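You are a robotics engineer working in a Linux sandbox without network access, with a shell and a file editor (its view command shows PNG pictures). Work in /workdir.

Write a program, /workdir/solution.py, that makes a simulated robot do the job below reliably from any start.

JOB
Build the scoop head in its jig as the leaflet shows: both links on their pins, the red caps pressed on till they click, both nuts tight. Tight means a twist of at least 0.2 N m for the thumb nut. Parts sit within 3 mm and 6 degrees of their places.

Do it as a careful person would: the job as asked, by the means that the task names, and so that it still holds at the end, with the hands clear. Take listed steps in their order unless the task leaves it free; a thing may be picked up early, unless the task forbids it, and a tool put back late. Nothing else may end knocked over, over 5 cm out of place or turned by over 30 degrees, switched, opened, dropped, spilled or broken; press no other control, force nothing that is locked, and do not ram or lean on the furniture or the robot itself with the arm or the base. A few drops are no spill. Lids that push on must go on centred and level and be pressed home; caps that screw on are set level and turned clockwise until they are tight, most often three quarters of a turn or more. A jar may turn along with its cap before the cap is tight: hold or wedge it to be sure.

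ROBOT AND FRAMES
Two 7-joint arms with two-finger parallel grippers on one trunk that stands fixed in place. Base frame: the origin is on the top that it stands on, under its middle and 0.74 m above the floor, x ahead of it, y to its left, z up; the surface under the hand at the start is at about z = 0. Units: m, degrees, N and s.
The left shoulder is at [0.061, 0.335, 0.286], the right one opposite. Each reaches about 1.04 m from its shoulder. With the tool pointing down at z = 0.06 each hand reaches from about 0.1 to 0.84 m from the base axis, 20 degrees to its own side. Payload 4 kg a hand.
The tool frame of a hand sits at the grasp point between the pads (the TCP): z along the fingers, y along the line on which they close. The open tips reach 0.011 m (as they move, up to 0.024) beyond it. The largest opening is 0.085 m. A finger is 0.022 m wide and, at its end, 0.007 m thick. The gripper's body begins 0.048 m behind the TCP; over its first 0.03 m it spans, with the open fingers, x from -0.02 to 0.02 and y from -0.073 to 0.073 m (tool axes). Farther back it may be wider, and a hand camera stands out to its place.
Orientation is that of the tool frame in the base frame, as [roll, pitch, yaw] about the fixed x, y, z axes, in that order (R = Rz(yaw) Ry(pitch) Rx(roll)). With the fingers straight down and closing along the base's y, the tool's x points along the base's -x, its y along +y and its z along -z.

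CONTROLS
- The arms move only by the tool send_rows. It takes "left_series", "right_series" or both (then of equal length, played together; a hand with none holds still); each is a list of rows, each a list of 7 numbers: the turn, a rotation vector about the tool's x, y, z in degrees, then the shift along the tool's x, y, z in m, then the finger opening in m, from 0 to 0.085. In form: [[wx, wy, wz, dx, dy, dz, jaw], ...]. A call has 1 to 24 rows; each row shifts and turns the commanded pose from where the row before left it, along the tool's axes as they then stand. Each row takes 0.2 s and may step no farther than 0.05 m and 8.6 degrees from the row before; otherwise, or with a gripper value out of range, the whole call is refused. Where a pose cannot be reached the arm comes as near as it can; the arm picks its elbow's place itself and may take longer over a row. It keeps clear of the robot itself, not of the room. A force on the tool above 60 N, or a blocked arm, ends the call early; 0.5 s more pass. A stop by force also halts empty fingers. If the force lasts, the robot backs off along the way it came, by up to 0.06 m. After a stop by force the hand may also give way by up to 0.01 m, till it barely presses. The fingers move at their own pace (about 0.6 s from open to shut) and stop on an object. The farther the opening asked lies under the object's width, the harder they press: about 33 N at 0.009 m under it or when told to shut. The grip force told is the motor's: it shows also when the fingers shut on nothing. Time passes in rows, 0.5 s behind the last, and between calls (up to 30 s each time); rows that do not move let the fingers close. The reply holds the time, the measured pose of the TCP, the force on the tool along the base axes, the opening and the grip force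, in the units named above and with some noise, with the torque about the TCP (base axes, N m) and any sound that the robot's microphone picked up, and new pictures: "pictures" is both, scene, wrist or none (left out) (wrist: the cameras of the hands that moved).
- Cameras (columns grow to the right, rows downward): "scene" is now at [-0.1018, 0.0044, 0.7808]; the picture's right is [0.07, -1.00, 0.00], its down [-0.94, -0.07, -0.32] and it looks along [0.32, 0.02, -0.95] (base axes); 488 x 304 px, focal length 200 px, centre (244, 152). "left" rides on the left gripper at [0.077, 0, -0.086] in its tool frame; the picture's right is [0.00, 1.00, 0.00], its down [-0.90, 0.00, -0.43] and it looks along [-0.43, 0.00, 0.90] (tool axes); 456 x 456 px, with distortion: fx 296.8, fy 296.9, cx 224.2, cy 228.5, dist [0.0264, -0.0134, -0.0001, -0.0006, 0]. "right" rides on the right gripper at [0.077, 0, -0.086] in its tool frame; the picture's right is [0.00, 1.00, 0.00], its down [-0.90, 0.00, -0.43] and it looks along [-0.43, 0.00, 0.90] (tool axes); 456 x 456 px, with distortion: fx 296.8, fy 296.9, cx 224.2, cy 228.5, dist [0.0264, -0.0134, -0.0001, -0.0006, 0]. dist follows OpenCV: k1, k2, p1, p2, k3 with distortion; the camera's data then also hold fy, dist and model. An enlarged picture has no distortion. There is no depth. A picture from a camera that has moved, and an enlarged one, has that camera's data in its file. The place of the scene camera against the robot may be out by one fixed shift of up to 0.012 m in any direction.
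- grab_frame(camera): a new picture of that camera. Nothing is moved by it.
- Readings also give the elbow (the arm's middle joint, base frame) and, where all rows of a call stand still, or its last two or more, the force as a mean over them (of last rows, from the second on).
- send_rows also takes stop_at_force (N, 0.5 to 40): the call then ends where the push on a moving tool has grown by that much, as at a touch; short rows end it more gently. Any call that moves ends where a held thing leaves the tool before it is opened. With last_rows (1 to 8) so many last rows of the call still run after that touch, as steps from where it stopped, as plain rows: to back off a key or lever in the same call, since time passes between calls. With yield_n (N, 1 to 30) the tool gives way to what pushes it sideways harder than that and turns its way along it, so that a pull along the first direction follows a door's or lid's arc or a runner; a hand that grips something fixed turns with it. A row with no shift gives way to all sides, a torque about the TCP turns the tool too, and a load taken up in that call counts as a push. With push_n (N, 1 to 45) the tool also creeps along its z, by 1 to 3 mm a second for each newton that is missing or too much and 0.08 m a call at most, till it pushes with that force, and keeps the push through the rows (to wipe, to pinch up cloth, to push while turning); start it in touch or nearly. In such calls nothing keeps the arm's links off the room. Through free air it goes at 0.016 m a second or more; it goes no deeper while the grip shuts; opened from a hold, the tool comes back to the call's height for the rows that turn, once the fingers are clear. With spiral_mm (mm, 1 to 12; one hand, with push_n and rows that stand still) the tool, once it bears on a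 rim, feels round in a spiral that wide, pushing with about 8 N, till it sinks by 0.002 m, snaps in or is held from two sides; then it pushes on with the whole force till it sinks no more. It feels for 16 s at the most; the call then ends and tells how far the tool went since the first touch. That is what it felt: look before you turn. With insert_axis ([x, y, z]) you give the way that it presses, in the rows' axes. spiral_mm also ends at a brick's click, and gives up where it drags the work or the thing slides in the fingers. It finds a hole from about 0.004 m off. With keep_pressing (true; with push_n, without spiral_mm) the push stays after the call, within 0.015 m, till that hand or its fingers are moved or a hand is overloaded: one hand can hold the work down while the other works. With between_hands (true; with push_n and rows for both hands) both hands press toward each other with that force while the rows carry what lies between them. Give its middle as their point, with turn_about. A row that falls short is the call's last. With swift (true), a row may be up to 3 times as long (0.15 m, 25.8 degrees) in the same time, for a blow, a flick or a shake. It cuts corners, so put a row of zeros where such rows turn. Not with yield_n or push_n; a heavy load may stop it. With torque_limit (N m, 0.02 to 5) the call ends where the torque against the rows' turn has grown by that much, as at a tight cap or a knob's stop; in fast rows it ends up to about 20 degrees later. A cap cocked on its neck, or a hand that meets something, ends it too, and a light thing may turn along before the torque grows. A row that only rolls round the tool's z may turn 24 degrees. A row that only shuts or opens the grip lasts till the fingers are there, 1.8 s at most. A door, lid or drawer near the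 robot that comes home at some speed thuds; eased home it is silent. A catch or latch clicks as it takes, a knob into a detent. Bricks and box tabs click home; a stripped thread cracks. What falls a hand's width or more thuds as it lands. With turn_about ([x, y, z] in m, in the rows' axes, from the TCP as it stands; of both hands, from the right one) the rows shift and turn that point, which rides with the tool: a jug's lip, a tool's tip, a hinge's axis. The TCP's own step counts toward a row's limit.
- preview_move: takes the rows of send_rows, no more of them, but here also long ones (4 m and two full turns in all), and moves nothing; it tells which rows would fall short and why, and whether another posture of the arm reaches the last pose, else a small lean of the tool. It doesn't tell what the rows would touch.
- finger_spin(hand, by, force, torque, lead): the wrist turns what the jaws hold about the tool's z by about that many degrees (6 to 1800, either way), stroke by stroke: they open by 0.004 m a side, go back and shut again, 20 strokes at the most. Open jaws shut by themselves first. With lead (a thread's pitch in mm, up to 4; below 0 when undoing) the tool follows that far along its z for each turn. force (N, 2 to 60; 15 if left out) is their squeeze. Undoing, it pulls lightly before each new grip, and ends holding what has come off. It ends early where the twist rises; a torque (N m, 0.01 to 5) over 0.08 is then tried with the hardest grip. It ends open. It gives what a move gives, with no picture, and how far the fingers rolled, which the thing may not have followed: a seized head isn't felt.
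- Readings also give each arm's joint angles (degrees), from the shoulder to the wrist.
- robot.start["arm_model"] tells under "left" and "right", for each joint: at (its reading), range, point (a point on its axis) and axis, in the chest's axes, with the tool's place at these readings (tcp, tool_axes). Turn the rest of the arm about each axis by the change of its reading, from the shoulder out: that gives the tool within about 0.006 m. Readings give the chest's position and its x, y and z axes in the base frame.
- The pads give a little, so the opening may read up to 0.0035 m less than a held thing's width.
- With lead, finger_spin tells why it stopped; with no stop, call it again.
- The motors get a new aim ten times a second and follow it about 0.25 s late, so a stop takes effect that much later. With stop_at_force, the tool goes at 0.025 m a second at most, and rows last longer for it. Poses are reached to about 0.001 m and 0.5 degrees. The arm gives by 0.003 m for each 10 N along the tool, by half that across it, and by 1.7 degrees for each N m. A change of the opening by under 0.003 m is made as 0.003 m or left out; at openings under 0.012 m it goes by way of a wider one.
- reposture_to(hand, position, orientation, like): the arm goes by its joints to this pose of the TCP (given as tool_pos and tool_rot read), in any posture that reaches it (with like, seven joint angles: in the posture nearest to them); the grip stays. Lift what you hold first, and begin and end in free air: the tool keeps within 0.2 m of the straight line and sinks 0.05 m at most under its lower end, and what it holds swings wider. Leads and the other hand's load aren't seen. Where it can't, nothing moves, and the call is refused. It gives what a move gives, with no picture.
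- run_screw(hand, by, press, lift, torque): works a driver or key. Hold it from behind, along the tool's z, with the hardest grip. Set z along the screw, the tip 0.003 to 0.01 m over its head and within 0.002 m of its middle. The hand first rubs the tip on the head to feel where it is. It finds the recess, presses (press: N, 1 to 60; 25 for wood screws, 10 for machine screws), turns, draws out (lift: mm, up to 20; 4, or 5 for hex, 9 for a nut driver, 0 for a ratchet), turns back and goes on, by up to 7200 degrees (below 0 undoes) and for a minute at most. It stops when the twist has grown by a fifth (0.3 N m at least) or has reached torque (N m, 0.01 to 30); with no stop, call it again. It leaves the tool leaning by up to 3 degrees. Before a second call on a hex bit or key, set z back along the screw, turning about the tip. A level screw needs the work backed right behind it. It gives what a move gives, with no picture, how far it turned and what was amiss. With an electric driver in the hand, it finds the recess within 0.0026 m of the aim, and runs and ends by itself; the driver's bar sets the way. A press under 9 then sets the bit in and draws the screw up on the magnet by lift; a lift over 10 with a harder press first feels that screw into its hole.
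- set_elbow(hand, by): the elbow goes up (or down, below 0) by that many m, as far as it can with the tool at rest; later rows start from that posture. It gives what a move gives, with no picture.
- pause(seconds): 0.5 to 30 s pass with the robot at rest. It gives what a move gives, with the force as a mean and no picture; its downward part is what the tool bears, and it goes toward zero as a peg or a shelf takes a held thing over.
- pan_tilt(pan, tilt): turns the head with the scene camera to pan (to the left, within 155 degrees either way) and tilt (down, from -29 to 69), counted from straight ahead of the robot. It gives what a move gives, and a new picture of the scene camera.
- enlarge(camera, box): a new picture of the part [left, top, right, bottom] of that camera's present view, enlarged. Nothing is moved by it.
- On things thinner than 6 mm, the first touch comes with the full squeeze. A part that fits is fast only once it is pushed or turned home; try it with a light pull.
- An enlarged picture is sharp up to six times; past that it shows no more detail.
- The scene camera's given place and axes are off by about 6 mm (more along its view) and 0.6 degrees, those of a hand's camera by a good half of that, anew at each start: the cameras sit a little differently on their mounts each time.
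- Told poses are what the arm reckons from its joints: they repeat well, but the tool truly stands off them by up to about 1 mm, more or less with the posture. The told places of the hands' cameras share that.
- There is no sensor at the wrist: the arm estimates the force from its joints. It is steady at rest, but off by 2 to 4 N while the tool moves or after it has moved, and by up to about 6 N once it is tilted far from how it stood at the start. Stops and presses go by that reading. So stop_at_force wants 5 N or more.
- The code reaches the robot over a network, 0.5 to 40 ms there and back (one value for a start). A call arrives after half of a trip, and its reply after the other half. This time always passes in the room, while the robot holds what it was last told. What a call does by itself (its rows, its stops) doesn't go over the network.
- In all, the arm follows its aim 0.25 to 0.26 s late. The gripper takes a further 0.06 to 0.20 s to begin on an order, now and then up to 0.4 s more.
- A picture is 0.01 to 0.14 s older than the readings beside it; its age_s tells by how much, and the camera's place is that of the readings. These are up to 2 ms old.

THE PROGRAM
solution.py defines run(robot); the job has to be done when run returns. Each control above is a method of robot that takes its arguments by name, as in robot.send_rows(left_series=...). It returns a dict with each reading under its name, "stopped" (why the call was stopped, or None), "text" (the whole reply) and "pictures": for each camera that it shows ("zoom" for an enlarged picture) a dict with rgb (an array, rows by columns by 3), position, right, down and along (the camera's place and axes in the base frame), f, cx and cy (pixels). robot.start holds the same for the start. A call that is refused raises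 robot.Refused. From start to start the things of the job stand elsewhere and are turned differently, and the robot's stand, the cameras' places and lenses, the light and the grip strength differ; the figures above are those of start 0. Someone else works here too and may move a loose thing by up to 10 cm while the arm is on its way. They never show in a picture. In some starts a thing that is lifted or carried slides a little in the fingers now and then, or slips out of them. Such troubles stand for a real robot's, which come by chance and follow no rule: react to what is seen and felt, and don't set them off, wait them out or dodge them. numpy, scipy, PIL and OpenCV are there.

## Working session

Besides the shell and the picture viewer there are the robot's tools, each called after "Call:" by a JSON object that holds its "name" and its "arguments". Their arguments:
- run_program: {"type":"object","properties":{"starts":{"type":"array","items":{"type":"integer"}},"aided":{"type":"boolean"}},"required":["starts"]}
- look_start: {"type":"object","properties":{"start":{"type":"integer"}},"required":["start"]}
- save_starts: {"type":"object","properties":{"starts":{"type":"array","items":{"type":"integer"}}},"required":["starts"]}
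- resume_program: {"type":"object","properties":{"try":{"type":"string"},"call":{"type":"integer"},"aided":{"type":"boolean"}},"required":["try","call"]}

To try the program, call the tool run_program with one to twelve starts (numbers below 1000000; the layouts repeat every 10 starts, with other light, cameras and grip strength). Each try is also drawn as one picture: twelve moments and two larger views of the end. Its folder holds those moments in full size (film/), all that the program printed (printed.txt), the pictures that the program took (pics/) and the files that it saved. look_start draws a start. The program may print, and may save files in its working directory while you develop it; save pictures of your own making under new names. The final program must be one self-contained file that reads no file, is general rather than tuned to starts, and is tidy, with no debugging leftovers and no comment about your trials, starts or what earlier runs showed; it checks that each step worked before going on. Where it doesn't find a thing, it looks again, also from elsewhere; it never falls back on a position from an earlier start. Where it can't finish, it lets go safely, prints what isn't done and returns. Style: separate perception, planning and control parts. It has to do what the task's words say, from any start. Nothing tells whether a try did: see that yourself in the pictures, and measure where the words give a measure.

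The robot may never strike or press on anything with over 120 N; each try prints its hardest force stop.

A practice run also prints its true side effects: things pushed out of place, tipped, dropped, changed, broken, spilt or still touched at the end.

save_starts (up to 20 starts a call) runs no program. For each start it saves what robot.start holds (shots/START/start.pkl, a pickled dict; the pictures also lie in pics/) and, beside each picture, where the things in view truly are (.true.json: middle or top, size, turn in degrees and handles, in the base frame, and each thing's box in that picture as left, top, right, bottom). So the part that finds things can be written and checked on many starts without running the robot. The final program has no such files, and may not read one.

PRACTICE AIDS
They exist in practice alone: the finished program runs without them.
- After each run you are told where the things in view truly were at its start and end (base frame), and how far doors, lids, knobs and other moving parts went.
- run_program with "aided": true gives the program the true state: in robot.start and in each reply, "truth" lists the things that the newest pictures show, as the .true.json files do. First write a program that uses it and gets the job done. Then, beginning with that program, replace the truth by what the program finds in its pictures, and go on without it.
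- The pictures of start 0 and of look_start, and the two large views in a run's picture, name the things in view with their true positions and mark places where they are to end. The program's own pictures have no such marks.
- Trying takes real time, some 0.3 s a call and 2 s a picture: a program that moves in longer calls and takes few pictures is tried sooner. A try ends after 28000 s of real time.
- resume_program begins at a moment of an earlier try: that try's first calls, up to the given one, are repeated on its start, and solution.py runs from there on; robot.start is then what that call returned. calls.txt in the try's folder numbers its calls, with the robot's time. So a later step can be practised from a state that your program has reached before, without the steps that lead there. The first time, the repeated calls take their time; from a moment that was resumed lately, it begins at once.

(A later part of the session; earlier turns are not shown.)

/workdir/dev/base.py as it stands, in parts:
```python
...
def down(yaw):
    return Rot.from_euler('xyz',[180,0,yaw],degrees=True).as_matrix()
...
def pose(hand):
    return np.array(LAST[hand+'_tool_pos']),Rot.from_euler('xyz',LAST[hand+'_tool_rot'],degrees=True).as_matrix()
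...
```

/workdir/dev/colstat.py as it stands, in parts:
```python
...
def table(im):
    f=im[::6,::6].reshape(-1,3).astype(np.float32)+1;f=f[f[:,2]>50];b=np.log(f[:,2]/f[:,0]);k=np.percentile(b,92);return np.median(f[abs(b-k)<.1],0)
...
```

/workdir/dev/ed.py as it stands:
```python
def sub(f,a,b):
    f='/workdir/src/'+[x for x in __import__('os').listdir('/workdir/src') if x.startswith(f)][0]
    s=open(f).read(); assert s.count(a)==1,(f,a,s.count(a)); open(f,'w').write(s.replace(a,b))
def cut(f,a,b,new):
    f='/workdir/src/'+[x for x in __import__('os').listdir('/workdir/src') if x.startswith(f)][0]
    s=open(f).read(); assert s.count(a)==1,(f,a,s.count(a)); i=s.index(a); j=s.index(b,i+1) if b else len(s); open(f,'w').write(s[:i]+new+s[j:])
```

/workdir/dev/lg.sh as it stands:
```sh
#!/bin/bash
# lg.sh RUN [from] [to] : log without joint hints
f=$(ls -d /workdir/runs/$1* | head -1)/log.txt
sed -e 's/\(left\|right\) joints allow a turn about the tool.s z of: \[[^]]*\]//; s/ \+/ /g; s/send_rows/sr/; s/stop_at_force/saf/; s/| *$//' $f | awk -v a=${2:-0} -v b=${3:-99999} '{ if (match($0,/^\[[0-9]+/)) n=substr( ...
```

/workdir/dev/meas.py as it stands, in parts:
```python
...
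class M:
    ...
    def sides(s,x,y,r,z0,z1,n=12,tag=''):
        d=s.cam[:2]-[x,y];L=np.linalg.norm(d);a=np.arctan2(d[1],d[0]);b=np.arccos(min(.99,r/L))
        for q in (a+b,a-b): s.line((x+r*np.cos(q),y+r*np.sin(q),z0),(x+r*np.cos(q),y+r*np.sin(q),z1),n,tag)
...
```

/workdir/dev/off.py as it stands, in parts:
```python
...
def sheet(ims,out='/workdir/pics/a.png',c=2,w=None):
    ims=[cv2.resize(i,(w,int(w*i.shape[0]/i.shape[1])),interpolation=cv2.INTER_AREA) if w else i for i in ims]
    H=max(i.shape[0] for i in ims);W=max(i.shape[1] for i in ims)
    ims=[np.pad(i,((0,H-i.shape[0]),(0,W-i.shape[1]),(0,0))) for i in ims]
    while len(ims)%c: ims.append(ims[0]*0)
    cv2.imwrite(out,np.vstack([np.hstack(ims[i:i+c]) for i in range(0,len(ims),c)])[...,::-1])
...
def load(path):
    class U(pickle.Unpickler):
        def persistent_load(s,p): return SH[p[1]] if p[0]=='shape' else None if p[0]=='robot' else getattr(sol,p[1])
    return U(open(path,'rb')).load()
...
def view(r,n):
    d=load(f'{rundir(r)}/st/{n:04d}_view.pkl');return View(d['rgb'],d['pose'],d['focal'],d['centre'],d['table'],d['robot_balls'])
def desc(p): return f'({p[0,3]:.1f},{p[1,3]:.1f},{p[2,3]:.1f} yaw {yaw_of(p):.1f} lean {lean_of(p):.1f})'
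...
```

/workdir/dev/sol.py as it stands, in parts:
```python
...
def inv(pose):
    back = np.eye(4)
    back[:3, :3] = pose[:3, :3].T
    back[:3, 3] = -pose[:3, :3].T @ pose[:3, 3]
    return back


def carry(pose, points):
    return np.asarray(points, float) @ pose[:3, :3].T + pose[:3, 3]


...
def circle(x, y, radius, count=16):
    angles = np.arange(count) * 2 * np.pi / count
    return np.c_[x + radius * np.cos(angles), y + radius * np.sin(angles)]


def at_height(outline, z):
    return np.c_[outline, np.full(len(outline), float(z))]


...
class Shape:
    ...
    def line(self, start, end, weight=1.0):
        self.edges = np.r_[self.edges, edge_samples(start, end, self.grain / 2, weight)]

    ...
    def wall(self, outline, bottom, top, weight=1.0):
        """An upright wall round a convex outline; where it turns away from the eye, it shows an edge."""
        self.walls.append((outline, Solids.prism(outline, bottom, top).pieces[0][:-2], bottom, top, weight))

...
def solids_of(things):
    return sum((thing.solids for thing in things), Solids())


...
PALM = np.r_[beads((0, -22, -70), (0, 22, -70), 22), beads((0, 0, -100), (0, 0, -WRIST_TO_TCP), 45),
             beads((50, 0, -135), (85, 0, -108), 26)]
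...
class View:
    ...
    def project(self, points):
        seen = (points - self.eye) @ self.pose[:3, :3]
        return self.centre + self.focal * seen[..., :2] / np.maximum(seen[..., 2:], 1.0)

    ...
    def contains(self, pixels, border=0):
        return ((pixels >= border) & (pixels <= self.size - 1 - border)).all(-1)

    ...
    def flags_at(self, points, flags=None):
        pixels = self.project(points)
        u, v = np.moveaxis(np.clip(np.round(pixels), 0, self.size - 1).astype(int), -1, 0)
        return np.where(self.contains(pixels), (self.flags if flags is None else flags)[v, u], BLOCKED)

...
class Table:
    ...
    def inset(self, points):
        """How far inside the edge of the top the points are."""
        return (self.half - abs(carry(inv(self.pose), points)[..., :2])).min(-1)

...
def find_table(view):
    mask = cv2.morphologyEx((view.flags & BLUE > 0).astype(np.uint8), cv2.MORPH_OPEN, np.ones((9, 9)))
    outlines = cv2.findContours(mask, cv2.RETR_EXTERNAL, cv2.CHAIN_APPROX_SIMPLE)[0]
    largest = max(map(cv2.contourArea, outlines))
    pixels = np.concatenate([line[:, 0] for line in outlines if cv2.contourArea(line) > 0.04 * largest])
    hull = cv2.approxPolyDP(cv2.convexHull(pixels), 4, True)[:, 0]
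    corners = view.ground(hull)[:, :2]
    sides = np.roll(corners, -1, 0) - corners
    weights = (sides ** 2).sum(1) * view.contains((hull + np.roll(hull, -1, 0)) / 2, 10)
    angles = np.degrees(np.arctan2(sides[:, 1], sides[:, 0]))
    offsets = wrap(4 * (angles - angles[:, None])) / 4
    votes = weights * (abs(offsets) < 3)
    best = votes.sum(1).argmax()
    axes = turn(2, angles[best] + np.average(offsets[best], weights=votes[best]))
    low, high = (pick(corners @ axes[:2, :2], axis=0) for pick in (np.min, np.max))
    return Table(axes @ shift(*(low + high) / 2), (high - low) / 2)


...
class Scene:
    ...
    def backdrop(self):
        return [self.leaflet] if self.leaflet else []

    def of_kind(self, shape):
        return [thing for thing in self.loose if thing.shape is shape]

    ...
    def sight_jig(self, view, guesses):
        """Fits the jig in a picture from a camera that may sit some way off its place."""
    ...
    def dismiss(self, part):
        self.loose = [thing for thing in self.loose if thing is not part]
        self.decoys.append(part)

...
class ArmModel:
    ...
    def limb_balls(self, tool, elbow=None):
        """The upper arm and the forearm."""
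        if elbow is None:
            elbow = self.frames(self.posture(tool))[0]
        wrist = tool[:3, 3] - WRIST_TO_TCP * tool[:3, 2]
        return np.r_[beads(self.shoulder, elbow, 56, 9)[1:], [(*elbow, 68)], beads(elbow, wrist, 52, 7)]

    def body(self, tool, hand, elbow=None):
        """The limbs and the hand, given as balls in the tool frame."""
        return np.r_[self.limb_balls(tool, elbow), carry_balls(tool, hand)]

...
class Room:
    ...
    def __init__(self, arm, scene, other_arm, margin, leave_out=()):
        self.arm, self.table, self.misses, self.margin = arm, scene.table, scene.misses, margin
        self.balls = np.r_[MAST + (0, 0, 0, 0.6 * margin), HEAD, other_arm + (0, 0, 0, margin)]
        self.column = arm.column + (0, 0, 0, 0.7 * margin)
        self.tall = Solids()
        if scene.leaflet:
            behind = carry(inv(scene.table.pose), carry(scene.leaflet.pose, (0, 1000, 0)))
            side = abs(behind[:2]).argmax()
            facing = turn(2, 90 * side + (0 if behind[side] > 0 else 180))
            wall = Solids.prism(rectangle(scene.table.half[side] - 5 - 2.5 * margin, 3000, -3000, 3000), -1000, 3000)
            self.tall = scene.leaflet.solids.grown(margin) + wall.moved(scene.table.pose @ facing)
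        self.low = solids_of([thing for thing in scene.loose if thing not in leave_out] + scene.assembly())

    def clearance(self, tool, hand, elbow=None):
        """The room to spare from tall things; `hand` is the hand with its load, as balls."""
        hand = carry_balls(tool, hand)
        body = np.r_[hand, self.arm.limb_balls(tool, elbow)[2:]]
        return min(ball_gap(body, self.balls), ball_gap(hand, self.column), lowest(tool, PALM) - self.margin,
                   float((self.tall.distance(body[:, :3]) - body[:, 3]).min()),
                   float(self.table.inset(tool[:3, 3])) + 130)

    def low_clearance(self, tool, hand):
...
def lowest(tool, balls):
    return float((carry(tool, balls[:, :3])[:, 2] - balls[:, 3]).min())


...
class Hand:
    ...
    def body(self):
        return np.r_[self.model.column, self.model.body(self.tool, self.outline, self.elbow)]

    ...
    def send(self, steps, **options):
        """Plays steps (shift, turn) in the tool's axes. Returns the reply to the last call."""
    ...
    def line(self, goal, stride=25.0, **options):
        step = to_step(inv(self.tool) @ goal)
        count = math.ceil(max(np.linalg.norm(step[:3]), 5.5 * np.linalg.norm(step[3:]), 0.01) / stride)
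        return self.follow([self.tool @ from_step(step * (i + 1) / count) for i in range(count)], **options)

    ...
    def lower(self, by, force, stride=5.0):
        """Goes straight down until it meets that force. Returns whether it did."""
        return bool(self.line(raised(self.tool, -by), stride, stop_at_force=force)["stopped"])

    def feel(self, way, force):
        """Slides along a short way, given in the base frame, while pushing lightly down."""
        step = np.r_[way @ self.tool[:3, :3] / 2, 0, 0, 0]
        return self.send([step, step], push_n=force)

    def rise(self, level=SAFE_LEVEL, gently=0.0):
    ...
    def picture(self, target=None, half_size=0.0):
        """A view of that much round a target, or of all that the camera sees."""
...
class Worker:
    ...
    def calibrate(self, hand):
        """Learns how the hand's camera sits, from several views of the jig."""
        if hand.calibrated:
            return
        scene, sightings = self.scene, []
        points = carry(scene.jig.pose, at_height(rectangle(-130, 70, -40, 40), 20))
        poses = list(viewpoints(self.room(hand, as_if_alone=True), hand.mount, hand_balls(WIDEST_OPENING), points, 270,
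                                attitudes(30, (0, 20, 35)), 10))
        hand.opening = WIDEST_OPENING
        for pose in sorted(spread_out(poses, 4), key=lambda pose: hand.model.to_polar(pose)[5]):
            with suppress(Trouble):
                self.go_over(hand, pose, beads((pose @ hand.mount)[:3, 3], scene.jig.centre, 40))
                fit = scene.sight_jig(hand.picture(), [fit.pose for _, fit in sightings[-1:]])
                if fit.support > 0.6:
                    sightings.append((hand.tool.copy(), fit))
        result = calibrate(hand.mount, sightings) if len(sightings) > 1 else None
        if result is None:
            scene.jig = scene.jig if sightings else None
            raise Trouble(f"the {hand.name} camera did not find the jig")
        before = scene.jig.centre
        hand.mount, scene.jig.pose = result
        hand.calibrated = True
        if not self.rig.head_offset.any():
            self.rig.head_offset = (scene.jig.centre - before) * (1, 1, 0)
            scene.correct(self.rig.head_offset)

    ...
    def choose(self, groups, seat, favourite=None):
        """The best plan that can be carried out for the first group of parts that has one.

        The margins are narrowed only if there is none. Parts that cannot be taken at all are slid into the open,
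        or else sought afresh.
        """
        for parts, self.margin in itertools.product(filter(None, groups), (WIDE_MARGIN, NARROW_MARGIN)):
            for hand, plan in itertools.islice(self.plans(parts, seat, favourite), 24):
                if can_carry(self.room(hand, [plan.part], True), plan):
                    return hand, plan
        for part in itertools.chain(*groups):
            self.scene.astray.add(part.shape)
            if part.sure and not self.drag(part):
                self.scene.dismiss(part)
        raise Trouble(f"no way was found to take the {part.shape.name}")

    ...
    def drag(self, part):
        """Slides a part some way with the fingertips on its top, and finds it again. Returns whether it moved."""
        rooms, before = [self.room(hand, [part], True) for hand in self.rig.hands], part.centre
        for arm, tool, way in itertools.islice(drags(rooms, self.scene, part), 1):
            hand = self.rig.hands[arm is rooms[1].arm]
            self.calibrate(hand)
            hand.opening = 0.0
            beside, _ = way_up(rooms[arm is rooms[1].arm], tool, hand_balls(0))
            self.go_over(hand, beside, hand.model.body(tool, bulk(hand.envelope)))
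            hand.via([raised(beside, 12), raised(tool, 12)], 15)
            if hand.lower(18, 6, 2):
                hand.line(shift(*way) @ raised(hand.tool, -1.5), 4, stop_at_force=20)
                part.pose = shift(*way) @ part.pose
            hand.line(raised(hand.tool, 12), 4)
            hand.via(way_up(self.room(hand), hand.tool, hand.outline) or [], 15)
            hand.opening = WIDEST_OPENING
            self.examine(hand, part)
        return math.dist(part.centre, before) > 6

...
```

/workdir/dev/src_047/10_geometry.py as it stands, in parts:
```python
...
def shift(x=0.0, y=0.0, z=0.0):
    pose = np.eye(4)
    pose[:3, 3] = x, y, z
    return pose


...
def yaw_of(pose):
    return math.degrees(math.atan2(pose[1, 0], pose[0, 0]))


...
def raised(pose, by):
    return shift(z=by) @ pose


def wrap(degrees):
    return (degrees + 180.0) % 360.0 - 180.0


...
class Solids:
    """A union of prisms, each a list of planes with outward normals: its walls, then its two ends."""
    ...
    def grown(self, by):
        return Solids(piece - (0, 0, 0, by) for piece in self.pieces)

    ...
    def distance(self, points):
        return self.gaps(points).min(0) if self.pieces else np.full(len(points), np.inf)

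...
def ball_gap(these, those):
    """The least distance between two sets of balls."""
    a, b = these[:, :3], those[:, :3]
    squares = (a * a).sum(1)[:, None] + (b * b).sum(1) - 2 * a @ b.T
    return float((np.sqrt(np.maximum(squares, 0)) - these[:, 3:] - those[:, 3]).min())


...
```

```bash
cd /workdir; cat dev/o.txt; grep -E "STEP|drag|choose|!!|examine|fit_fallen|pick|put_down|stand_back|calib " runs/048_start103/log.txt | cut -c1-230 | head -150
```

```text
0 0 0 OK  sim 379 cpu 6 staged 0.0 narrow 0 ho 0   
1 1 0 OK  sim 463 cpu 16 staged 3.0 narrow 0 ho 0   
2 2 0 OK  sim 441 cpu 15 staged 2.0 narrow 0 ho 0   
4 4 0 OK  sim 412 cpu 14 staged 2.0 narrow 0 ho 0   
3 3 0 FAIL sim 303 cpu 20 staged 0.5 narrow 0 ho 0 ['left jaw: no way was found for the right arm', 'back bush: the right camera did not find the jig']  Stopped: the jig is nowhere to be seen. 
6 6 0 OK  sim 401 cpu 12 staged 1.0 narrow 0 ho 0   
5 5 0 OK  sim 522 cpu 24 staged 5.0 narrow 0 ho 0   
8 8 0 OK  sim 417 cpu 14 staged 2.5 narrow 0 ho 0   
7 7 0 OK  sim 484 cpu 25 staged 3.0 narrow 0 ho 0   
9 9 0 OK  sim 450 cpu 13 staged 2.0 narrow 0 ho 0   
9 of 10
[455 661s t=0] === STEP cover
[471 669s t=0] examine right 
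[476 678s t=583]     fit_fallen cover [476] (408.2,-25.7,25.1 yaw -0.0 lean 6.7) d [63.13  1.08  3.85 -5.88 -3.17 -0.19] sup 0.99
[480 685s t=587]     fit_fallen cover [480, 476] (408.1,-25.6,25.0 yaw 0.1 lean 7.0) d [66.11 -0.29 -0.44 -6.4  -2.8  -0.1 ] sup 1.0
[485 696s t=595]     fit_fallen cover [485, 480, 476] (408.3,-25.7,25.8 yaw 0.1 lean 7.6) d [66.33 -0.48  0.07 -7.04 -2.84 -0.1 ] sup 0.98
[485 696s t=595] choose  (0.0,0.0,71.0 yaw 0.0 lean 0.0)
[485 698s t=595] drag 
[498 734s t=626] examine left 
[502 739s t=628]     fit_fallen cover [502] (407.9,-22.9,27.0 yaw 0.4 lean 10.7) d [ 55.78 -14.94   0.44  -9.95  -3.9    0.01] sup 0.99
[509 758s t=643]     fit_fallen cover [509, 502] (408.9,-22.8,25.7 yaw 0.8 lean 7.9) d [67.17 -0.21 -0.74 -7.49 -2.5   0.61] sup 0.99
[521 790s t=670]     fit_fallen cover [521, 509, 502] (408.9,-24.4,25.7 yaw 0.2 lean 8.7) d [66.17 -1.18 -1.11 -8.34 -2.58  0.02] sup 0.98
[521 790s t=670]   drag -> False 91.9s
[521 790s t=670]   !! Trouble no way was found to take the cover
[521 790s t=670] === STEP cover
[592 892s t=746] examine right 
[600 908s t=762]     fit_fallen cover [600] (408.8,-23.9,22.9 yaw 0.5 lean 4.4) d [142.36  27.17 -17.85  -4.04  -1.72   0.44] sup 0.94
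[605 922s t=770]     fit_fallen cover [605, 600] (408.7,-24.4,25.1 yaw 0.3 lean 6.5) d [66.06 -0.16  0.16 -5.88 -2.68  0.15] sup 0.98
[610 935s t=778]     fit_fallen cover [610, 605, 600] (408.7,-24.5,25.4 yaw 0.3 lean 7.2) d [66.16 -0.16 -0.54 -6.65 -2.7   0.13] sup 0.98
[610 935s t=778] choose  (0.0,0.0,71.0 yaw 0.0 lean 0.0)
[610 937s t=778] drag 
[616 960s t=796] examine left 
[620 966s t=798]     fit_fallen cover [620] (407.8,-23.0,26.0 yaw 0.2 lean 8.7) d [ 55.28 -15.98  -0.27  -7.99  -3.46   0.  ] sup 1.0
[624 974s t=802]     fit_fallen cover [624, 620] (407.9,-23.0,26.0 yaw 0.3 lean 8.3) d [66.23 -0.3  -0.02 -7.69 -3.13  0.05] sup 0.97
[629 988s t=810]     fit_fallen cover [629, 624, 620] (407.7,-22.7,26.6 yaw 0.1 lean 6.9) d [65.96  0.04  0.27 -6.26 -2.79 -0.01] sup 0.94
[629 988s t=810]   drag -> False 50.6s
[629 988s t=810]   !! Trouble no way was found to take the cover
[629 988s t=810] === STEP cover
[651 1012s t=825] examine left 
[662 1041s t=850]     fit_fallen cover [662] (-44.3,346.8,12.7 yaw 104.8 lean 60.5) d [ 11.12  30.14 -60.45 -34.69  57.1   82.23] sup 0.52
[662 1041s t=850]   !! Trouble the cover is not where it seemed to be
[731 1127s t=913] examine right 
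[736 1136s t=922]     fit_fallen cover [736] (407.3,-24.6,25.1 yaw -0.2 lean 8.4) d [59.42  1.07  8.4  -7.28 -4.16 -0.42] sup 0.89
[744 1154s t=940]     fit_fallen cover [744, 736] (408.7,-24.6,25.0 yaw 0.3 lean 8.6) d [67.61 -0.61  0.68 -8.15 -2.79  0.07] sup 0.96
[749 1166s t=947]     fit_fallen cover [749, 744, 736] (408.7,-24.7,25.3 yaw 0.2 lean 8.3) d [66.09 -0.43 -0.43 -7.83 -2.81  0.03] sup 0.98
[749 1166s t=947] choose  (0.0,0.0,71.0 yaw 0.0 lean 0.0)
[749 1184s t=947] drag 
[759 1234s t=998] examine left 
[763 1239s t=1000]     fit_fallen cover [763] (408.2,-22.6,26.2 yaw 0.3 lean 8.7) d [ 55.68 -15.5    0.2   -7.97  -3.52   0.04] sup 1.0
[771 1253s t=1016]     fit_fallen cover [771, 763] (407.9,-22.1,26.6 yaw 0.4 lean 6.0) d [65.92  0.32  0.44 -5.72 -1.8   0.3 ] sup 0.96
[779 1271s t=1032]     fit_fallen cover [779, 771, 763] (407.9,-22.1,27.0 yaw 1.1 lean 7.6) d [66.07  0.06 -1.51 -6.73 -3.48  0.85] sup 0.93
[779 1271s t=1032]   drag -> False 87.6s
[779 1271s t=1032]   !! Trouble no way was found to take the cover
[779 1271s t=1032] stand_back
[797 1282s t=1038] === STEP cover
[901 1483s t=1178]   calib [ 0.4   0.19 -0.12  0.02 -0.01 -0.19] (425.2,-72.0,0.3 yaw 0.1 lean 0.1) [array([ 0.29,  0.09, -0.08,  0.26, -0.01, -0.15]), array([ 0.05, -0.31,  0.16, -0.08, -0.2 ,  0.09]), array([-0.15,  0.14,  0.16,
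[901 1483s t=1178] examine left 
[910 1512s t=1198]     fit_fallen cover [910] (-45.0,336.4,15.5 yaw 119.8 lean 63.4) d [-19.08  39.94  -8.28 -21.45  67.62  86.36] sup 0.45
[910 1512s t=1198]   !! Trouble the cover is not where it seemed to be
[939 1552s t=1225]   calib [ 0.35 -0.24  0.43 -0.   -0.13  0.06] (425.2,-73.4,0.0 yaw -0.2 lean 0.0) [array([-0.  ,  0.11, -0.08,  0.04, -0.12, -0.01]), array([ 0.12,  0.09,  0.05, -0.05, -0.01,  0.09]), array([-0.1 , -0.07,  0.1 
[939 1552s t=1225] examine right 
[943 1558s t=1228]     fit_fallen cover [943] (408.6,-24.6,24.3 yaw 0.1 lean 7.9) d [61.68  1.1   5.25 -7.68 -1.97 -0.06] sup 1.0
[947 1567s t=1233]     fit_fallen cover [947, 943] (408.4,-24.5,25.1 yaw 0.2 lean 8.6) d [65.89 -0.31 -0.91 -8.08 -2.95  0.01] sup 1.0
[951 1576s t=1238]     fit_fallen cover [951, 947, 943] (408.4,-24.5,25.3 yaw 0.2 lean 7.2) d [66.24 -0.35 -0.34 -6.58 -2.97  0.  ] sup 1.0
[951 1576s t=1238] choose  (0.0,0.0,71.0 yaw 0.0 lean 0.0)
[951 1578s t=1238] drag 
[964 1609s t=1271] examine left 
[968 1614s t=1274]     fit_fallen cover [968] (408.3,-21.8,29.1 yaw 0.3 lean 7.1) d [ 56.01 -14.82   3.29  -4.33  -5.68   0.07] sup 0.95
[975 1626s t=1286]     fit_fallen cover [975, 968] (409.4,-22.1,26.9 yaw 0.4 lean 4.4) d [67.22 -0.35  0.31  2.22 -3.85  0.46] sup 0.96
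[983 1643s t=1303]     fit_fallen cover [983, 975, 968] (408.4,-22.0,27.3 yaw 0.6 lean 4.5) d [65.19  0.75  0.86  0.6  -4.45  0.62] sup 0.93
[983 1643s t=1303]   drag -> False 64.8s
[983 1643s t=1303]   !! Trouble no way was found to take the cover
[983 1643s t=1303] === STEP cover
[1086 1763s t=1397] examine right 
[1093 1778s t=1410]     fit_fallen cover [1093] (409.0,-23.8,25.8 yaw -0.1 lean 4.4) d [123.64   1.69 -47.76   1.01  -4.3   -0.1 ] sup 1.0
[1097 1784s t=1413]     fit_fallen cover [1097, 1093] (409.1,-23.9,26.2 yaw -0.1 lean 4.4) d [66.2  -0.11  1.29  0.67 -4.37 -0.08] sup 0.94
[1102 1793s t=1420]     fit_fallen cover [1102, 1097, 1093] (409.0,-23.8,26.0 yaw -0.1 lean 4.3) d [66.08 -0.06  0.87  0.62 -4.3  -0.04] sup 0.96
[1102 1793s t=1420] choose  (0.0,0.0,71.0 yaw 0.0 lean 0.0)
[1102 1795s t=1420] drag 
[1110 1822s t=1444] examine left 
[1114 1826s t=1446]     fit_fallen cover [1114] (413.7,7.4,11.1 yaw -0.0 lean 19.5) d [ 60.9   13.93 -13.93 -19.4    1.61   0.25] sup 0.87
[1118 1832s t=1450]     fit_fallen cover [1118, 1114] (414.0,5.9,10.4 yaw -0.1 lean 25.8) d [ 66.18  -2.88  -6.32 -25.8    0.12  -0.1 ] sup 0.98
[1125 1847s t=1463]     fit_fallen cover [1125, 1118, 1114] (414.2,5.8,9.9 yaw -0.3 lean 25.3) d [ 66.28  -2.03  -4.26 -25.3    0.51  -0.24] sup 0.91
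[1125 1847s t=1463]   drag -> True 51.5s
[1125 1847s t=1463]   !! Trouble no way was found to take the cover
[1125 1847s t=1463] === STEP cover
[1125 1847s t=1463] choose  (0.0,0.0,71.0 yaw 0.0 lean 0.0)
[1125 1849s t=1463]   choose -> right cover at (414.2,5.8,9.9 yaw -0.3 lean 25.3) grasp (348.3,17.2,33.8 yaw -0.1 lean 154.7) open 57.8 merit -1 direct False onward False rest 0 goal (444.3,75.9,0.0 yaw 0.0 lean 0.0) 1.9s
[1132 1863s t=1477] choose  
[1132 1871s t=1477]   !! Trouble no way was found to take the nut
[1132 1871s t=1477] stand_back
[1150 1889s t=1490] === STEP cover
[1150 1889s t=1490] choose  (0.0,0.0,71.0 yaw 0.0 lean 0.0)
[1150 1889s t=1490] drag 
[1150 1891s t=1490]   drag -> False 2.0s
[1150 1891s t=1490]   !! Trouble no way was found to take the cover
[1150 1891s t=1490] === STEP cover
[1283 2117s t=1672]   calib [-0.35 -0.01 -0.09 -0.    0.04  0.03] (425.2,-71.8,0.6 yaw 0.0 lean 0.0) [array([ 0.1 ,  0.19, -0.63,  0.06, -0.04, -0.05]), array([ 0.1 , -0.26,  0.16, -0.06, -0.1 ,  0.04]), array([-0.07,  0.1 ,  0.25
[1283 2117s t=1672] examine left 
[1294 2137s t=1694]     fit_fallen cover [1294] (-55.9,337.7,15.0 yaw 54.3 lean 85.8) d [ 15.97  33.47 -28.32 -96.13  19.68  87.43] sup 0.42
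[1294 2137s t=1694]   !! Trouble the cover is not where it seemed to be
[1332 2184s t=1736] examine left 
[1336 2189s t=1741]     fit_fallen cover [1336] (414.4,6.6,9.1 yaw 0.1 lean 25.6) d [ 60.93   0.63   5.24 -25.63   0.18   0.19] sup 1.0
[1340 2196s t=1745]     fit_fallen cover [1340, 1336] (413.0,6.1,10.4 yaw 0.0 lean 25.7) d [ 64.65  -2.02  -2.55 -25.74  -0.31  -0.06] sup 0.97
[1344 2203s t=1751]     fit_fallen cover [1344, 1340, 1336] (412.9,6.0,10.3 yaw 0.0 lean 26.3) d [ 66.03  -1.81  -3.32 -26.34  -0.3   -0.07] sup 0.91
[1344 2203s t=1751] choose  (0.0,0.0,71.0 yaw 0.0 lean 0.0)
[1344 2203s t=1751]   choose -> left cover at (412.9,6.0,10.3 yaw 0.0 lean 26.3) grasp (394.2,18.8,36.1 yaw -6.9 lean 150.0) open 57.8 merit -17 direct False onward False rest 0 goal (198.3,-110.2,0.0 yaw -90.0 lean 0.0) 0.4s
[1348 2209s t=1758] choose  (0.0,0.0,71.0 yaw 0.0 lean 0.0) left
[1348 2210s t=1758]   choose -> left cover at (413.7,6.2,10.1 yaw -0.0 lean 25.5) grasp (367.2,18.6,35.8 yaw -6.8 lean 150.7) open 57.8 merit -13 direct False onward False rest 0 goal (595.5,22.8,0.0 yaw -30.0 lean 0.0) 0.5s
[1348 2210s t=1758] pick left  
[1359 2223s t=1770] put_down left (595.5,22.8,0.0 yaw -30.0 lean 0.0)
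[1369 2239s t=1783] choose  (0.0,0.0,71.0 yaw 0.0 lean 0.0)
[1369 2239s t=1783]   choose -> left cover at (595.5,22.8,0.0 yaw -30.0 lean 0.0) grasp (538.3,55.8,23.3 yaw -30.0 lean 180.0) open 57.8 merit 38 direct True onward False rest 0 goal (425.2,-71.9,71.6 yaw 0.0 lean 0.0) 0.1s
[1373 2242s t=1786] choose  (0.0,0.0,71.0 yaw 0.0 lean 0.0) left
[1373 2243s t=1786]   choose -> left cover at (596.1,23.0,-0.8 yaw -29.6 lean 0.0) grasp (538.7,55.6,22.5 yaw -29.6 lean 180.0) open 57.8 merit 38 direct True onward False rest 0 goal (425.2,-71.9,71.6 yaw 0.0 lean 0.0) 0.1s
[1373 2243s t=1786] pick left  
```

```bash
cd /workdir; W=190 dev/lg.sh 048_start103 486 498 | grep -v reposture; W=190 dev/lg.sh 048_start103 1103 1110;  W=330 dev/lg.sh 048_start103 1126 1132 | grep -v "send_rows\|pause"
```

```text
[486 706s t=603] . sr r 3 [294.3 36.6 260.2] [-180. 39.6 120.1] w 0.0 F [ 1.3 0.9 -1.5] | hardest press of base, trunk or arm so far: 50 N stops so far: 2
[487 708s t=604] . sr r 7 [ 224.8 -236.5 260.4] [-179.9 40.1 120.2] w 0.0 F [0. 1.5 0.7] | hardest press of base, trunk or arm so far: 50 N stops so far: 2
[488 710s t=607] . sr r 8 [ 47.7 -138.6 260.8] [-179.7 40.1 -175.9] w 0.0 F [ 1. -0.7 0.3] | hardest press of base, trunk or arm so far: 50 N stops so far: 2
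[489 712s t=609] . sr r 8 [-161.9 -143.1 260.8] [-179.6 0. 139.9] w 0.0 F [ 0.3 -0.7 -1.4] | hardest press of base, trunk or arm so far: 50 N stops so far: 2
[489 712s t=609] make_way -> True 11.9s
[490 714s t=610] . sr l 5 [460.6 329.1 439.6] [-180. 0.1 -0.1] w 0.0 F [-0.4 0.2 -0.3] | hardest press of base, trunk or arm so far: 50 N stops so far: 2
[491 716s t=613] . sr l 8 [308.5 15.6 439.1] [-179.7 -0.1 -51.7] w 0.0 F [ 2.3 -0.7 0.4] | hardest press of base, trunk or arm so far: 50 N stops so far: 2
[492 721s t=616] . sr l 14 [342.9 -24.8 439.3] [180. 0.1 60.2] w 0.0 F [-0.2 -0.4 0. ] | hardest press of base, trunk or arm so far: 50 N stops so far: 2
[493 723s t=618] . sr l 7 [342.1 -25.1 137. ] [-179.9 0.1 59.9] w 0.0 F [1.2 0. 0.6] | hardest press of base, trunk or arm so far: 50 N stops so far: 2
[494 725s t=619] . sr l 5 [341.9 -24.7 69. ] [-180. 0.1 59.9] w 0.0 F [ 0.5 -0.7 0.6] | hardest press of base, trunk or arm so far: 50 N stops so far: 2
[495 728s t=622] . sr l 9 {'saf': 6} [341.7 -25.1 55.6] [-180. 0.2 59.9] w 0.0 F [0.3 0.4 2. ] | hardest press of base, trunk or arm so far: 50 N stops so far: 2 stopped in row 9 (left hand)
[496 730s t=624] . sr l 6 {'saf': 20} [352.1 -7.8 54.5] [-180. 0.2 59.9] w 0.0 F [-0.5 -1.2 0.8] | hardest press of base, trunk or arm so far: 50 N stops so far: 2
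[497 732s t=625] . sr l 4 [352.2 -8.4 66. ] [-180. 0.2 59.9] w 0.0 F [ 1.3 -0.1 0.9] | hardest press of base, trunk or arm so far: 50 N stops so far: 2
[498 734s t=626] . sr l 5 [351.7 -7.9 136.3] [-180. 0.2 59.9] w 0.0 F [0.9 1. 0.1] | hardest press of base, trunk or arm so far: 50 N stops so far: 2
[498 734s t=626] examine left 
[1103 1805s t=1429] . sr r 14 [ 432.8 -468.8 338.6] [-179.4 -0.1 -20.5] w 85.1 F [ 2. -0.5 -0.8] | hardest press of base, trunk or arm so far: 50 N stops so far: 2
[1103 1805s t=1429] make_way -> True 8.1s
[1104 1809s t=1432] . sr l 10 [341.3 -22.2 135.4] [-179.9 0.3 30.1] w 0.0 F [ 2.1 -0.5 -0.3] | hardest press of base, trunk or arm so far: 50 N stops so far: 2
[1105 1812s t=1435] . reposture_to l [341.6 -22.5 135. ] [-179.9 0.2 30.1] w 0.0 F [0.4 1.1 0.7] | hardest press of base, trunk or arm so far: 50 N stops so far: 2
[1106 1814s t=1437] . sr l 5 [342.1 -23.3 66.8] [-179.9 0.2 30. ] w 0.0 F [0.7 0.1 1.9] | hardest press of base, trunk or arm so far: 50 N stops so far: 2
[1107 1817s t=1440] . sr l 9 {'saf': 6} [342.1 -23.4 53.9] [-179.9 0.2 30. ] w 0.0 F [ 0.4 -0.7 2.1] | hardest press of base, trunk or arm so far: 50 N stops so far: 2 stopped in row 9 (left
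[1108 1819s t=1441] . sr l 6 {'saf': 20} [352.1 -5.7 52.4] [-179.9 0.2 30.1] w 0.0 F [ 0.2 -0.1 1.7] | hardest press of base, trunk or arm so far: 50 N stops so far: 2
[1109 1820s t=1442] . sr l 3 [352.8 -6. 64.5] [-179.9 0.2 30. ] w 0.0 F [-0.6 -0.8 0.9] | hardest press of base, trunk or arm so far: 50 N stops so far: 2
[1110 1822s t=1444] . sr l 5 [351.8 -6.4 135.8] [-179.9 0.1 30.1] w 0.0 F [ 1.7 0.1 -0.5] | hardest press of base, trunk or arm so far: 50 N stops so far: 2
[1110 1822s t=1444] examine left 
[1126 1854s t=1470] . sr l 8 [147.3 -56.8 250.7] [-170.6 1.7 -151.4] w 85.1 F [1.5 1.4 1.7] | hardest press of base, trunk or arm so far: 50 N stops so far: 2
[1127 1856s t=1472] . sr l 7 [ -9. -63.4 340.2] [180. -0.1 -99.8] w 85.1 F [-0.4 -0.3 1.5] | hardest press of base, trunk or arm so far: 50 N stops so far: 2
[1127 1856s t=1472] make_way -> True 7.4s
[1128 1858s t=1474] . sr r 8 [ 468.6 -177.6 234.1] [168.2 6.6 -10.4] w 85.1 F [ 0.1 -0.6 -1. ] | hardest press of base, trunk or arm so far: 50 N stops so far: 2
[1129 1860s t=1476] . sr r 7 [318.6 64.2 144.2] [155.1 0.2 0.1] w 85.1 F [-1.2 -0.6 0.2] | hardest press of base, trunk or arm so far: 50 N stops so far: 2
[1131 1862s t=1477] update 0.1 s nut 358,-5,14; nut 663,51,-0; nut -35,314,21; nut 0,157,20; board 793,-100,1; cover 348,8,10; board 67,-167,-1
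[1132 1863s t=1477] fit_loose cover [1132] (414.2,4.5,9.6 yaw -0.1 lean 25.4) d [ 0.02 -1. -0.75 -0.13 -0.8 -0.11] sup 1.0
[1132 1863s t=1477] search cover
[1132 1863s t=1477] choose 
[1132 1871s t=1477] !! Trouble no way was found to take the nut
[1132 1871s t=1477] stand_back
[1132 1871s t=1477] make_way left 
[1132 1872s t=1477] make_way -> False 0.9s
[1132 1872s t=1477] make_way right 
```

```bash
cd /workdir/dev; cat > _t.py <<'E'
from off import *
import re
for d in sorted(glob.glob('/workdir/runs/04[67]_start*'),key=lambda d:d[-1]):
    fs=sorted(glob.glob(d+'/st/*_job_*.pkl'))
    job=load(fs[2]); sc=job.scene
    behind = carry(inv(sc.table.pose), carry(sc.leaflet.pose, (0, 1000, 0)))
    side = abs(behind[:2]).argmax(); sg=np.sign(behind[side])
    n=sc.table.pose[:3,side]*sg; off=n@sc.table.pose[:3,3]+sc.table.half[side]
    print(d[-12:],'n',n[:2].round(2).tolist(),'edge',round(off),'half',sc.table.half.round(),'shoulders',[round(off-n@h.model.shoulder) for h in job.rig.hands],'jig',round(off-n@sc.jig.pose[:3,3]),'leaflet',round(off-n@sc.leaflet.pose[:3,3]))
E
python3 _t.py; grep -n "wall\|60 N\|stopped" /workdir/runs/047_start102/log.txt | grep -v "saf\|stop_at_force" | cut -c1-300 | head -5
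```

```text
/046_start90 n [1.0, 0.01] edge 707 half [609. 402.] shoulders [645, 650] jig 480 leaflet 147
047_start100 n [1.0, 0.0] edge 715 half [406. 614.] shoulders [654, 655] jig 487 leaflet 155
047_start101 n [1.0, -0.01] edge 722 half [620. 410.] shoulders [666, 659] jig 492 leaflet 167
/046_start91 n [1.0, 0.01] edge 708 half [613. 403.] shoulders [646, 650] jig 483 leaflet 155
/046_start92 n [0.71, -0.71] edge 562 half [404. 613.] shoulders [752, 287] jig 485 leaflet 163
047_start102 n [0.71, -0.7] edge 566 half [614. 406.] shoulders [756, 291] jig 488 leaflet 166
047_start103 n [0.0, 1.0] edge 406 half [599. 398.] shoulders [76, 736] jig 479 leaflet 169
/046_start93 n [0.0, 1.0] edge 409 half [612. 403.] shoulders [79, 739] jig 482 leaflet 169
047_start104 n [1.0, 0.0] edge 705 half [608. 401.] shoulders [643, 647] jig 478 leaflet 177
/046_start94 n [1.0, -0.01] edge 704 half [607. 400.] shoulders [646, 642] jig 477 leaflet 176
047_start105 n [1.0, -0.01] edge 703 half [605. 398.] shoulders [647, 640] jig 474 leaflet 170
/046_start95 n [1.0, 0.01] edge 696 half [608. 397.] shoulders [633, 639] jig 472 leaflet 167
/046_start96 n [0.51, 0.86] edge 559 half [624. 429.] shoulders [245, 812] jig 577 leaflet 285
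047_start106 n [0.45, 0.89] edge 546 half [643. 423.] shoulders [225, 813] jig 589 leaflet 305
047_start107 n [1.0, -0.01] edge 715 half [613. 404.] shoulders [660, 651] jig 486 leaflet 173
/046_start97 n [1.0, 0.0] edge 718 half [620. 409.] shoulders [657, 658] jig 491 leaflet 180
/046_start98 n [1.0, -0.01] edge 713 half [609. 406.] shoulders [657, 650] jig 485 leaflet 161
047_start108 n [1.0, 0.0] edge 708 half [402. 611.] shoulders [647, 648] jig 480 leaflet 157
/046_start99 n [1.0, -0.0] edge 698 half [397. 604.] shoulders [639, 637] jig 472 leaflet 131
047_start109 n [1.0, -0.0] edge 710 half [405. 613.] shoulders [651, 650] jig 484 leaflet 146
417:[267 457s t=356]   . send_rows r 4  [ 101.4 -600.3  260.8] [-174.6   -4.1   22. ] w 32.8 F [-0.2 -1.4  0.7] | right joints allow a turn about the tool's z of: [280.0, -60.0] stops so far: 1, the hardest at 60 N stopped in row 4 (right hand): the force on the tool passed its limit at 60 N (the re
419:[268 460s t=359]   . send_rows r 5  [  10.  -615.4  260.4] [-179.8   -0.2  -10. ] w 32.8 F [-1.5 -1.4  0.5] | right joints allow a turn about the tool's z of: [260.0, -80.0] stops so far: 1, the hardest at 60 N
421:[269 462s t=361]   . send_rows l 10  [450.8 385.9 280.9] [ 174.2   -3.7 -128.1] w 17.2 F [-0.1  1.3 -1.5] | left joints allow a turn about the tool's z of: [50.0, -360.0] stops so far: 1, the hardest at 60 N
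422:[270 464s t=364]   . send_rows l 7  [496.4 231.2 406.3] [ 155.3   19.6 -170.6] w 17.2 F [-2.9 -0.8 -1.2] | left joints allow a turn about the tool's z of: [50.0, -320.0] stops so far: 1, the hardest at 60 N
423:[271 467s t=368]   . send_rows l 12  [ 62.5 115.6 348. ] [-180.     0.4  169.5] w 17.2 F [ 0.   1.1 -1.2] | left joints allow a turn about the tool's z of: [70.0, -360.0] stops so far: 1, the hardest at 60 N
```

```bash
cd /workdir/dev; cat > _t.py <<'E'
from off import *
ims=[]
for r in ('046_start96','047_start106','047_start103','047_start102'):
    v=view(r,16); t=find_table(v)
    im=(255*(v.rgb/255.)**.7).astype(np.uint8).copy()
    c=carry(t.pose,at_height(np.array([(1,1),(1,-1),(-1,-1),(-1,1),(1,1)])*t.half,0))
    P=np.concatenate([np.linspace(a,b,60) for a,b in zip(c,c[1:])])
    for u in v.project(P):
        if abs(u).max()<5000: cv2.circle(im,(int(u[0]),int(u[1])),5,(255,0,255),-1)
    m=v.flags&BLUE>0; im[m]=im[m]*0.7+np.array([0,60,0])
    ims.append(im); print(r,desc(t.pose),t.half)
sheet(ims,c=2,w=700)
E
python3 _t.py
```

```text
046_start96 (401.6,-96.4,0.0 yaw 149.2 lean 0.0) [623.9 428.6]
047_start106 (410.7,-68.6,0.0 yaw 153.0 lean 0.0) [642.9 422.6]
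047_start103 (367.5,9.3,0.0 yaw 180.0 lean 0.0) [599.  397.6]
047_start102 (291.9,72.2,0.0 yaw -134.8 lean 0.0) [614.4 405.5]
```

View /workdir/pics/a.png

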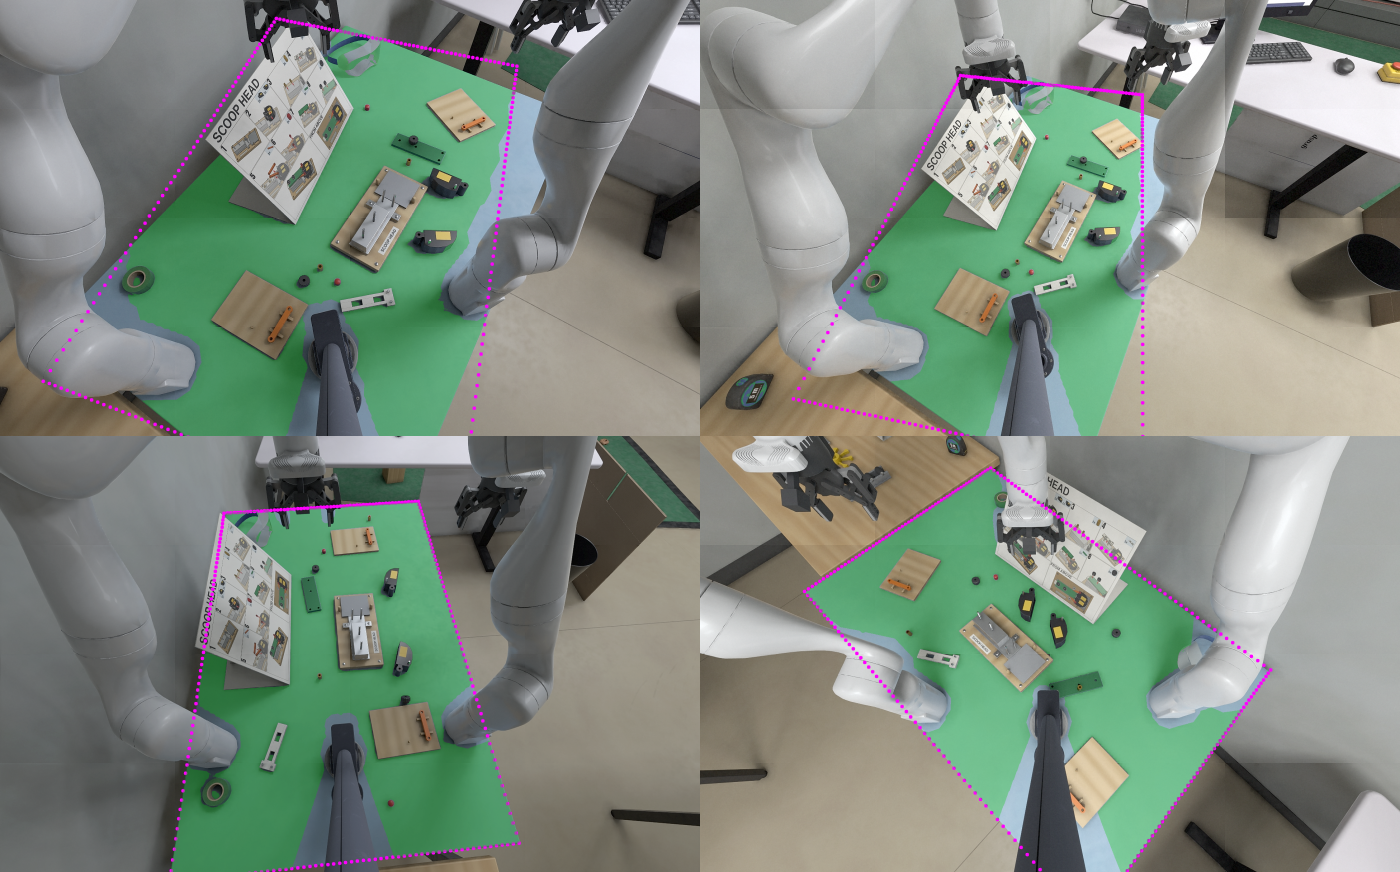

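```bash
cd /workdir/dev; cat > _e.py <<'E'
from ed import *
sub('30','''    weights = (sides ** 2).sum(1) * view.contains((hull + np.roll(hull, -1, 0)) / 2, 10)
''','''    across = 15 * sides[:, ::-1] * (-1, 1) / np.hypot(*sides.T)[:, None]
    left, right = (np.array([view.flags_at(at_height(corners + share * sides + sign * across, 0))
                             for share in np.linspace(0, 1, 30)]) for sign in (1, -1))
    true_edge = (left != BLOCKED) & (right != BLOCKED) & ((left ^ right) & BLUE > 0)
    weights = (sides ** 2).sum(1) * true_edge.mean(0) ** 2
''')
cut('50','''        self.tall = Solids()
''','''        self.low =''','''        self.tall = solids_of(scene.backdrop()).grown(margin)
        self.wall = scene.wall() + (0, 0, 0, 10 + 2.5 * margin)
''')
sub('50','''        body = np.r_[hand, self.arm.limb_balls(tool, elbow)[2:]]
        return min(ball_gap(body, self.balls), ball_gap(hand, self.column), lowest(tool, PALM) - self.margin,
                   float((self.tall.distance(body[:, :3]) - body[:, 3]).min()),
                   float(self.table.inset(tool[:3, 3])) + 130)
''','''        body = np.r_[self.arm.limb_balls(tool, elbow)[2:], hand]
        return min(ball_gap(body, self.balls), ball_gap(hand, self.column), lowest(tool, PALM) - self.margin,
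                   float((self.tall.distance(body[:, :3]) - body[:, 3]).min()), ball_gap(body[6:], self.wall),
                   float(self.table.inset(tool[:3, 3])) + 130)
''')
sub('30','''    def of_kind(self, shape):
''','''    def wall(self):
        """The wall along the table's edge behind the leaflet, as one huge ball; a far one if there is no telling."""
        if not self.leaflet:
            return np.array([(1e6, 0, 0, 0)])
        behind = carry(inv(self.table.pose), carry(self.leaflet.pose, (0, 1000, 0)))[:2]
        outward = np.sign(behind) * (abs(behind) == abs(behind).max())
        return np.array([(*carry(self.table.pose, (*outward * (self.table.half + 1e6 + 5), 0)), 1e6)])

    def of_kind(self, shape):
''')
sub('70','''            if hand.lower(18, 6, 2):
                hand.line(shift(*way) @ raised(hand.tool, -1.5), 4, stop_at_force=20)
                part.pose = shift(*way) @ part.pose
            hand.line(raised(hand.tool, 12), 4)
''','''            if hand.lower(18, 6, 2):
                hand.feel(np.zeros(3), 9)
                hand.feel(way, 9)
                part.pose = shift(*way) @ part.pose
            hand.line(raised(hand.tool, 16), 4)
''')
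sub('60','''        """Slides along a short way, given in the base frame, while pushing lightly down."""
        step = np.r_[way @ self.tool[:3, :3] / 2, 0, 0, 0]
        return self.send([step, step], push_n=force)
''','''        """Slides along a way, given in the base frame, while pushing lightly down."""
        count = max(2, math.ceil(np.linalg.norm(way) / 4))
        return self.send([np.r_[way @ self.tool[:3, :3] / count, 0, 0, 0]] * count, push_n=force)
''')
sub('70','''        scene, sightings = self.scene, []
''','''        scene, fits, sightings = self.scene, [], []
''')
sub('70','''                fit = scene.sight_jig(hand.picture(), [fit.pose for _, fit in sightings[-1:]])
                if fit.support > 0.6:
                    sightings.append((hand.tool.copy(), fit))
''','''                fits.append(scene.sight_jig(hand.picture(), [fit.pose for _, fit in sightings[-1:]]))
                if fits[-1].support > 0.6:
                    sightings.append((hand.tool.copy(), fits[-1]))
''')
sub('70','''            scene.jig = scene.jig if sightings else None
''','''            scene.jig = None if len(fits) > 1 and not sightings else scene.jig
''')
sub('70','''            if part.sure and not self.drag(part):
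                self.scene.dismiss(part)
''','''            if (part.sure or seat is None) and not (part.sure and self.drag(part)):
                self.scene.dismiss(part)
''')
E
python3 _e.py; cd ..; python3 dev/build.py; grep -n "room.tall\|\.tall" src/*.py; sed -n '/^def ball_gap/,/^$/p;/^def solids_of/,/^$/p' src/*.py; sed -n '/^class Solids/,/^def /p' src/10_geometry.py | head -90; cd dev; cat > _t.py <<'E'
from off import *
for d in sorted(glob.glob('/workdir/runs/0[34][67]_start*'),key=lambda d:d[-1]):
    r=os.path.basename(d)
    try: v=view(r,16)
    except Exception: continue
    t=find_table(v); job=load(sorted(glob.glob(d+'/st/*_job_*.pkl'))[2])
    print(r[-5:],round(float(wrap(4*(yaw_of(t.pose)-yaw_of(job.scene.jig.pose)))/4),1),t.half.round(),end=' | ')
E
python3 _t.py
```

```text
src/50_planning.py:13:        self.tall = solids_of(scene.backdrop()).grown(margin)
src/50_planning.py:22:                   float((self.tall.distance(body[:, :3]) - body[:, 3]).min()), ball_gap(body[6:], self.wall),
src/50_planning.py:490:    inside[inside] = ~(balls_hide(balls, camera[:3, 3], points[inside]) | room.tall.grown(4 - room.margin).hide(
def ball_gap(these, those):
    """The least distance between two sets of balls."""
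    a, b = these[:, :3], those[:, :3]
    squares = (a * a).sum(1)[:, None] + (b * b).sum(1) - 2 * a @ b.T
    return float((np.sqrt(np.maximum(squares, 0)) - these[:, 3:] - those[:, 3]).min())

def solids_of(things):
    return sum((thing.solids for thing in things), Solids())

class Solids:
    """A union of prisms, each a list of planes with outward normals: its walls, then its two ends."""

    def __init__(self, pieces=()):
        self.pieces = list(pieces)

    @staticmethod
    def prism(outline, bottom, top):
        outline = np.asarray(outline, float)
        sides = np.roll(outline, -1, 0) - outline
        normals = np.c_[sides[:, 1], -sides[:, 0]] / np.hypot(*sides.T)[:, None]
        normals *= np.sign(normals[0] @ (outline[0] - outline.mean(0)))
        walls = np.c_[at_height(normals, 0), -(normals * outline).sum(1)]
        return Solids([np.r_[walls, [(0, 0, 1, -top), (0, 0, -1, bottom)]]])

    def __add__(self, other):
        return Solids(self.pieces + other.pieces)

    def moved(self, pose):
        back = inv(pose)
        return Solids(piece @ back for piece in self.pieces)

    def grown(self, by):
        return Solids(piece - (0, 0, 0, by) for piece in self.pieces)

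    @cached_property
    def _stack(self):
        starts = np.cumsum([0] + [len(piece) for piece in self.pieces[:-1]])
        return np.concatenate(self.pieces).astype(np.float32), starts

    def _heights(self, points):
        planes = self._stack[0]
        return planes[:, :3] @ np.asarray(points, np.float32).T + planes[:, 3:]

    def gaps(self, points):
        """About the distance from each piece (rows) to each point; below 0 inside."""
        starts = self._stack[1]
        ends = starts + [len(piece) - 2 for piece in self.pieces]
        both = np.maximum.reduceat(self._heights(points), np.c_[starts, ends].ravel())
        walls, lids = both[::2], both[1::2]
        return np.where((walls > 0) & (lids > 0), np.hypot(walls, lids), np.maximum(walls, lids))

    def distance(self, points):
        return self.gaps(points).min(0) if self.pieces else np.full(len(points), np.inf)

    def hide(self, eye, points):
        """Which points a piece hides from the eye."""
        if not self.pieces or not len(points):
            return np.zeros(len(points), bool)
        start = self._heights(points)
        slope = self._heights([eye]) - start
        cross = -start / np.where(slope == 0, 1e-9, slope)
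        enter = np.maximum.reduceat(np.where(slope < 0, cross, 0), self._stack[1])
        leave = np.minimum.reduceat(np.where(slope >= 0, cross, 1), self._stack[1])
        return (np.maximum(enter, 0) < np.minimum(leave, 1)).any(0)


def beads(start, end, radius, count=None):
art90 0.4 [609. 402.] | art80 -0.1 [400. 613.] | rt100 0.3 [406. 614.] | art70 0.7 [399. 608.] | rt101 -0.6 [620. 410.] | art81 -0.1 [395. 606.] | art91 0.6 [613. 403.] | art71 0.5 [395. 602.] | art72 0.6 [607. 400.] | art92 0.2 [405. 613.] | art82 -0.0 [401. 606.] | rt102 0.4 [614. 406.] | art73 0.0 [399. 606.] | art83 0.9 [605. 398.] | rt103 0.2 [599. 398.] | art93 -0.0 [612. 403.] | art84 -0.2 [611. 404.] | art74 -0.5 [610. 405.] | rt104 0.2 [608. 401.] | art94 -0.2 [607. 400.] | rt105 -0.3 [604. 398.] | art95 0.5 [608. 397.] | art85 0.3 [612. 403.] | art75 -0.3 [604. 400.] | art86 0.3 [601. 399.] | art96 -0.5 [614. 406.] | art76 0.6 [615. 398.] | rt106 0.5 [614. 404.] | art77 0.0 [606. 400.] | art87 0.1 [606. 399.] | rt107 -0.7 [614. 404.] | art97 0.2 [620. 408.] | art78 0.0 [610. 400.] | art98 -0.4 [609. 406.] | art88 -0.0 [603. 397.] | rt108 0.2 [402. 611.] | art89 -0.1 [404. 610.] | art99 -0.0 [397. 604.] | rt109 -0.2 [405. 613.] | art79 -0.7 [403. 611.] | 
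```

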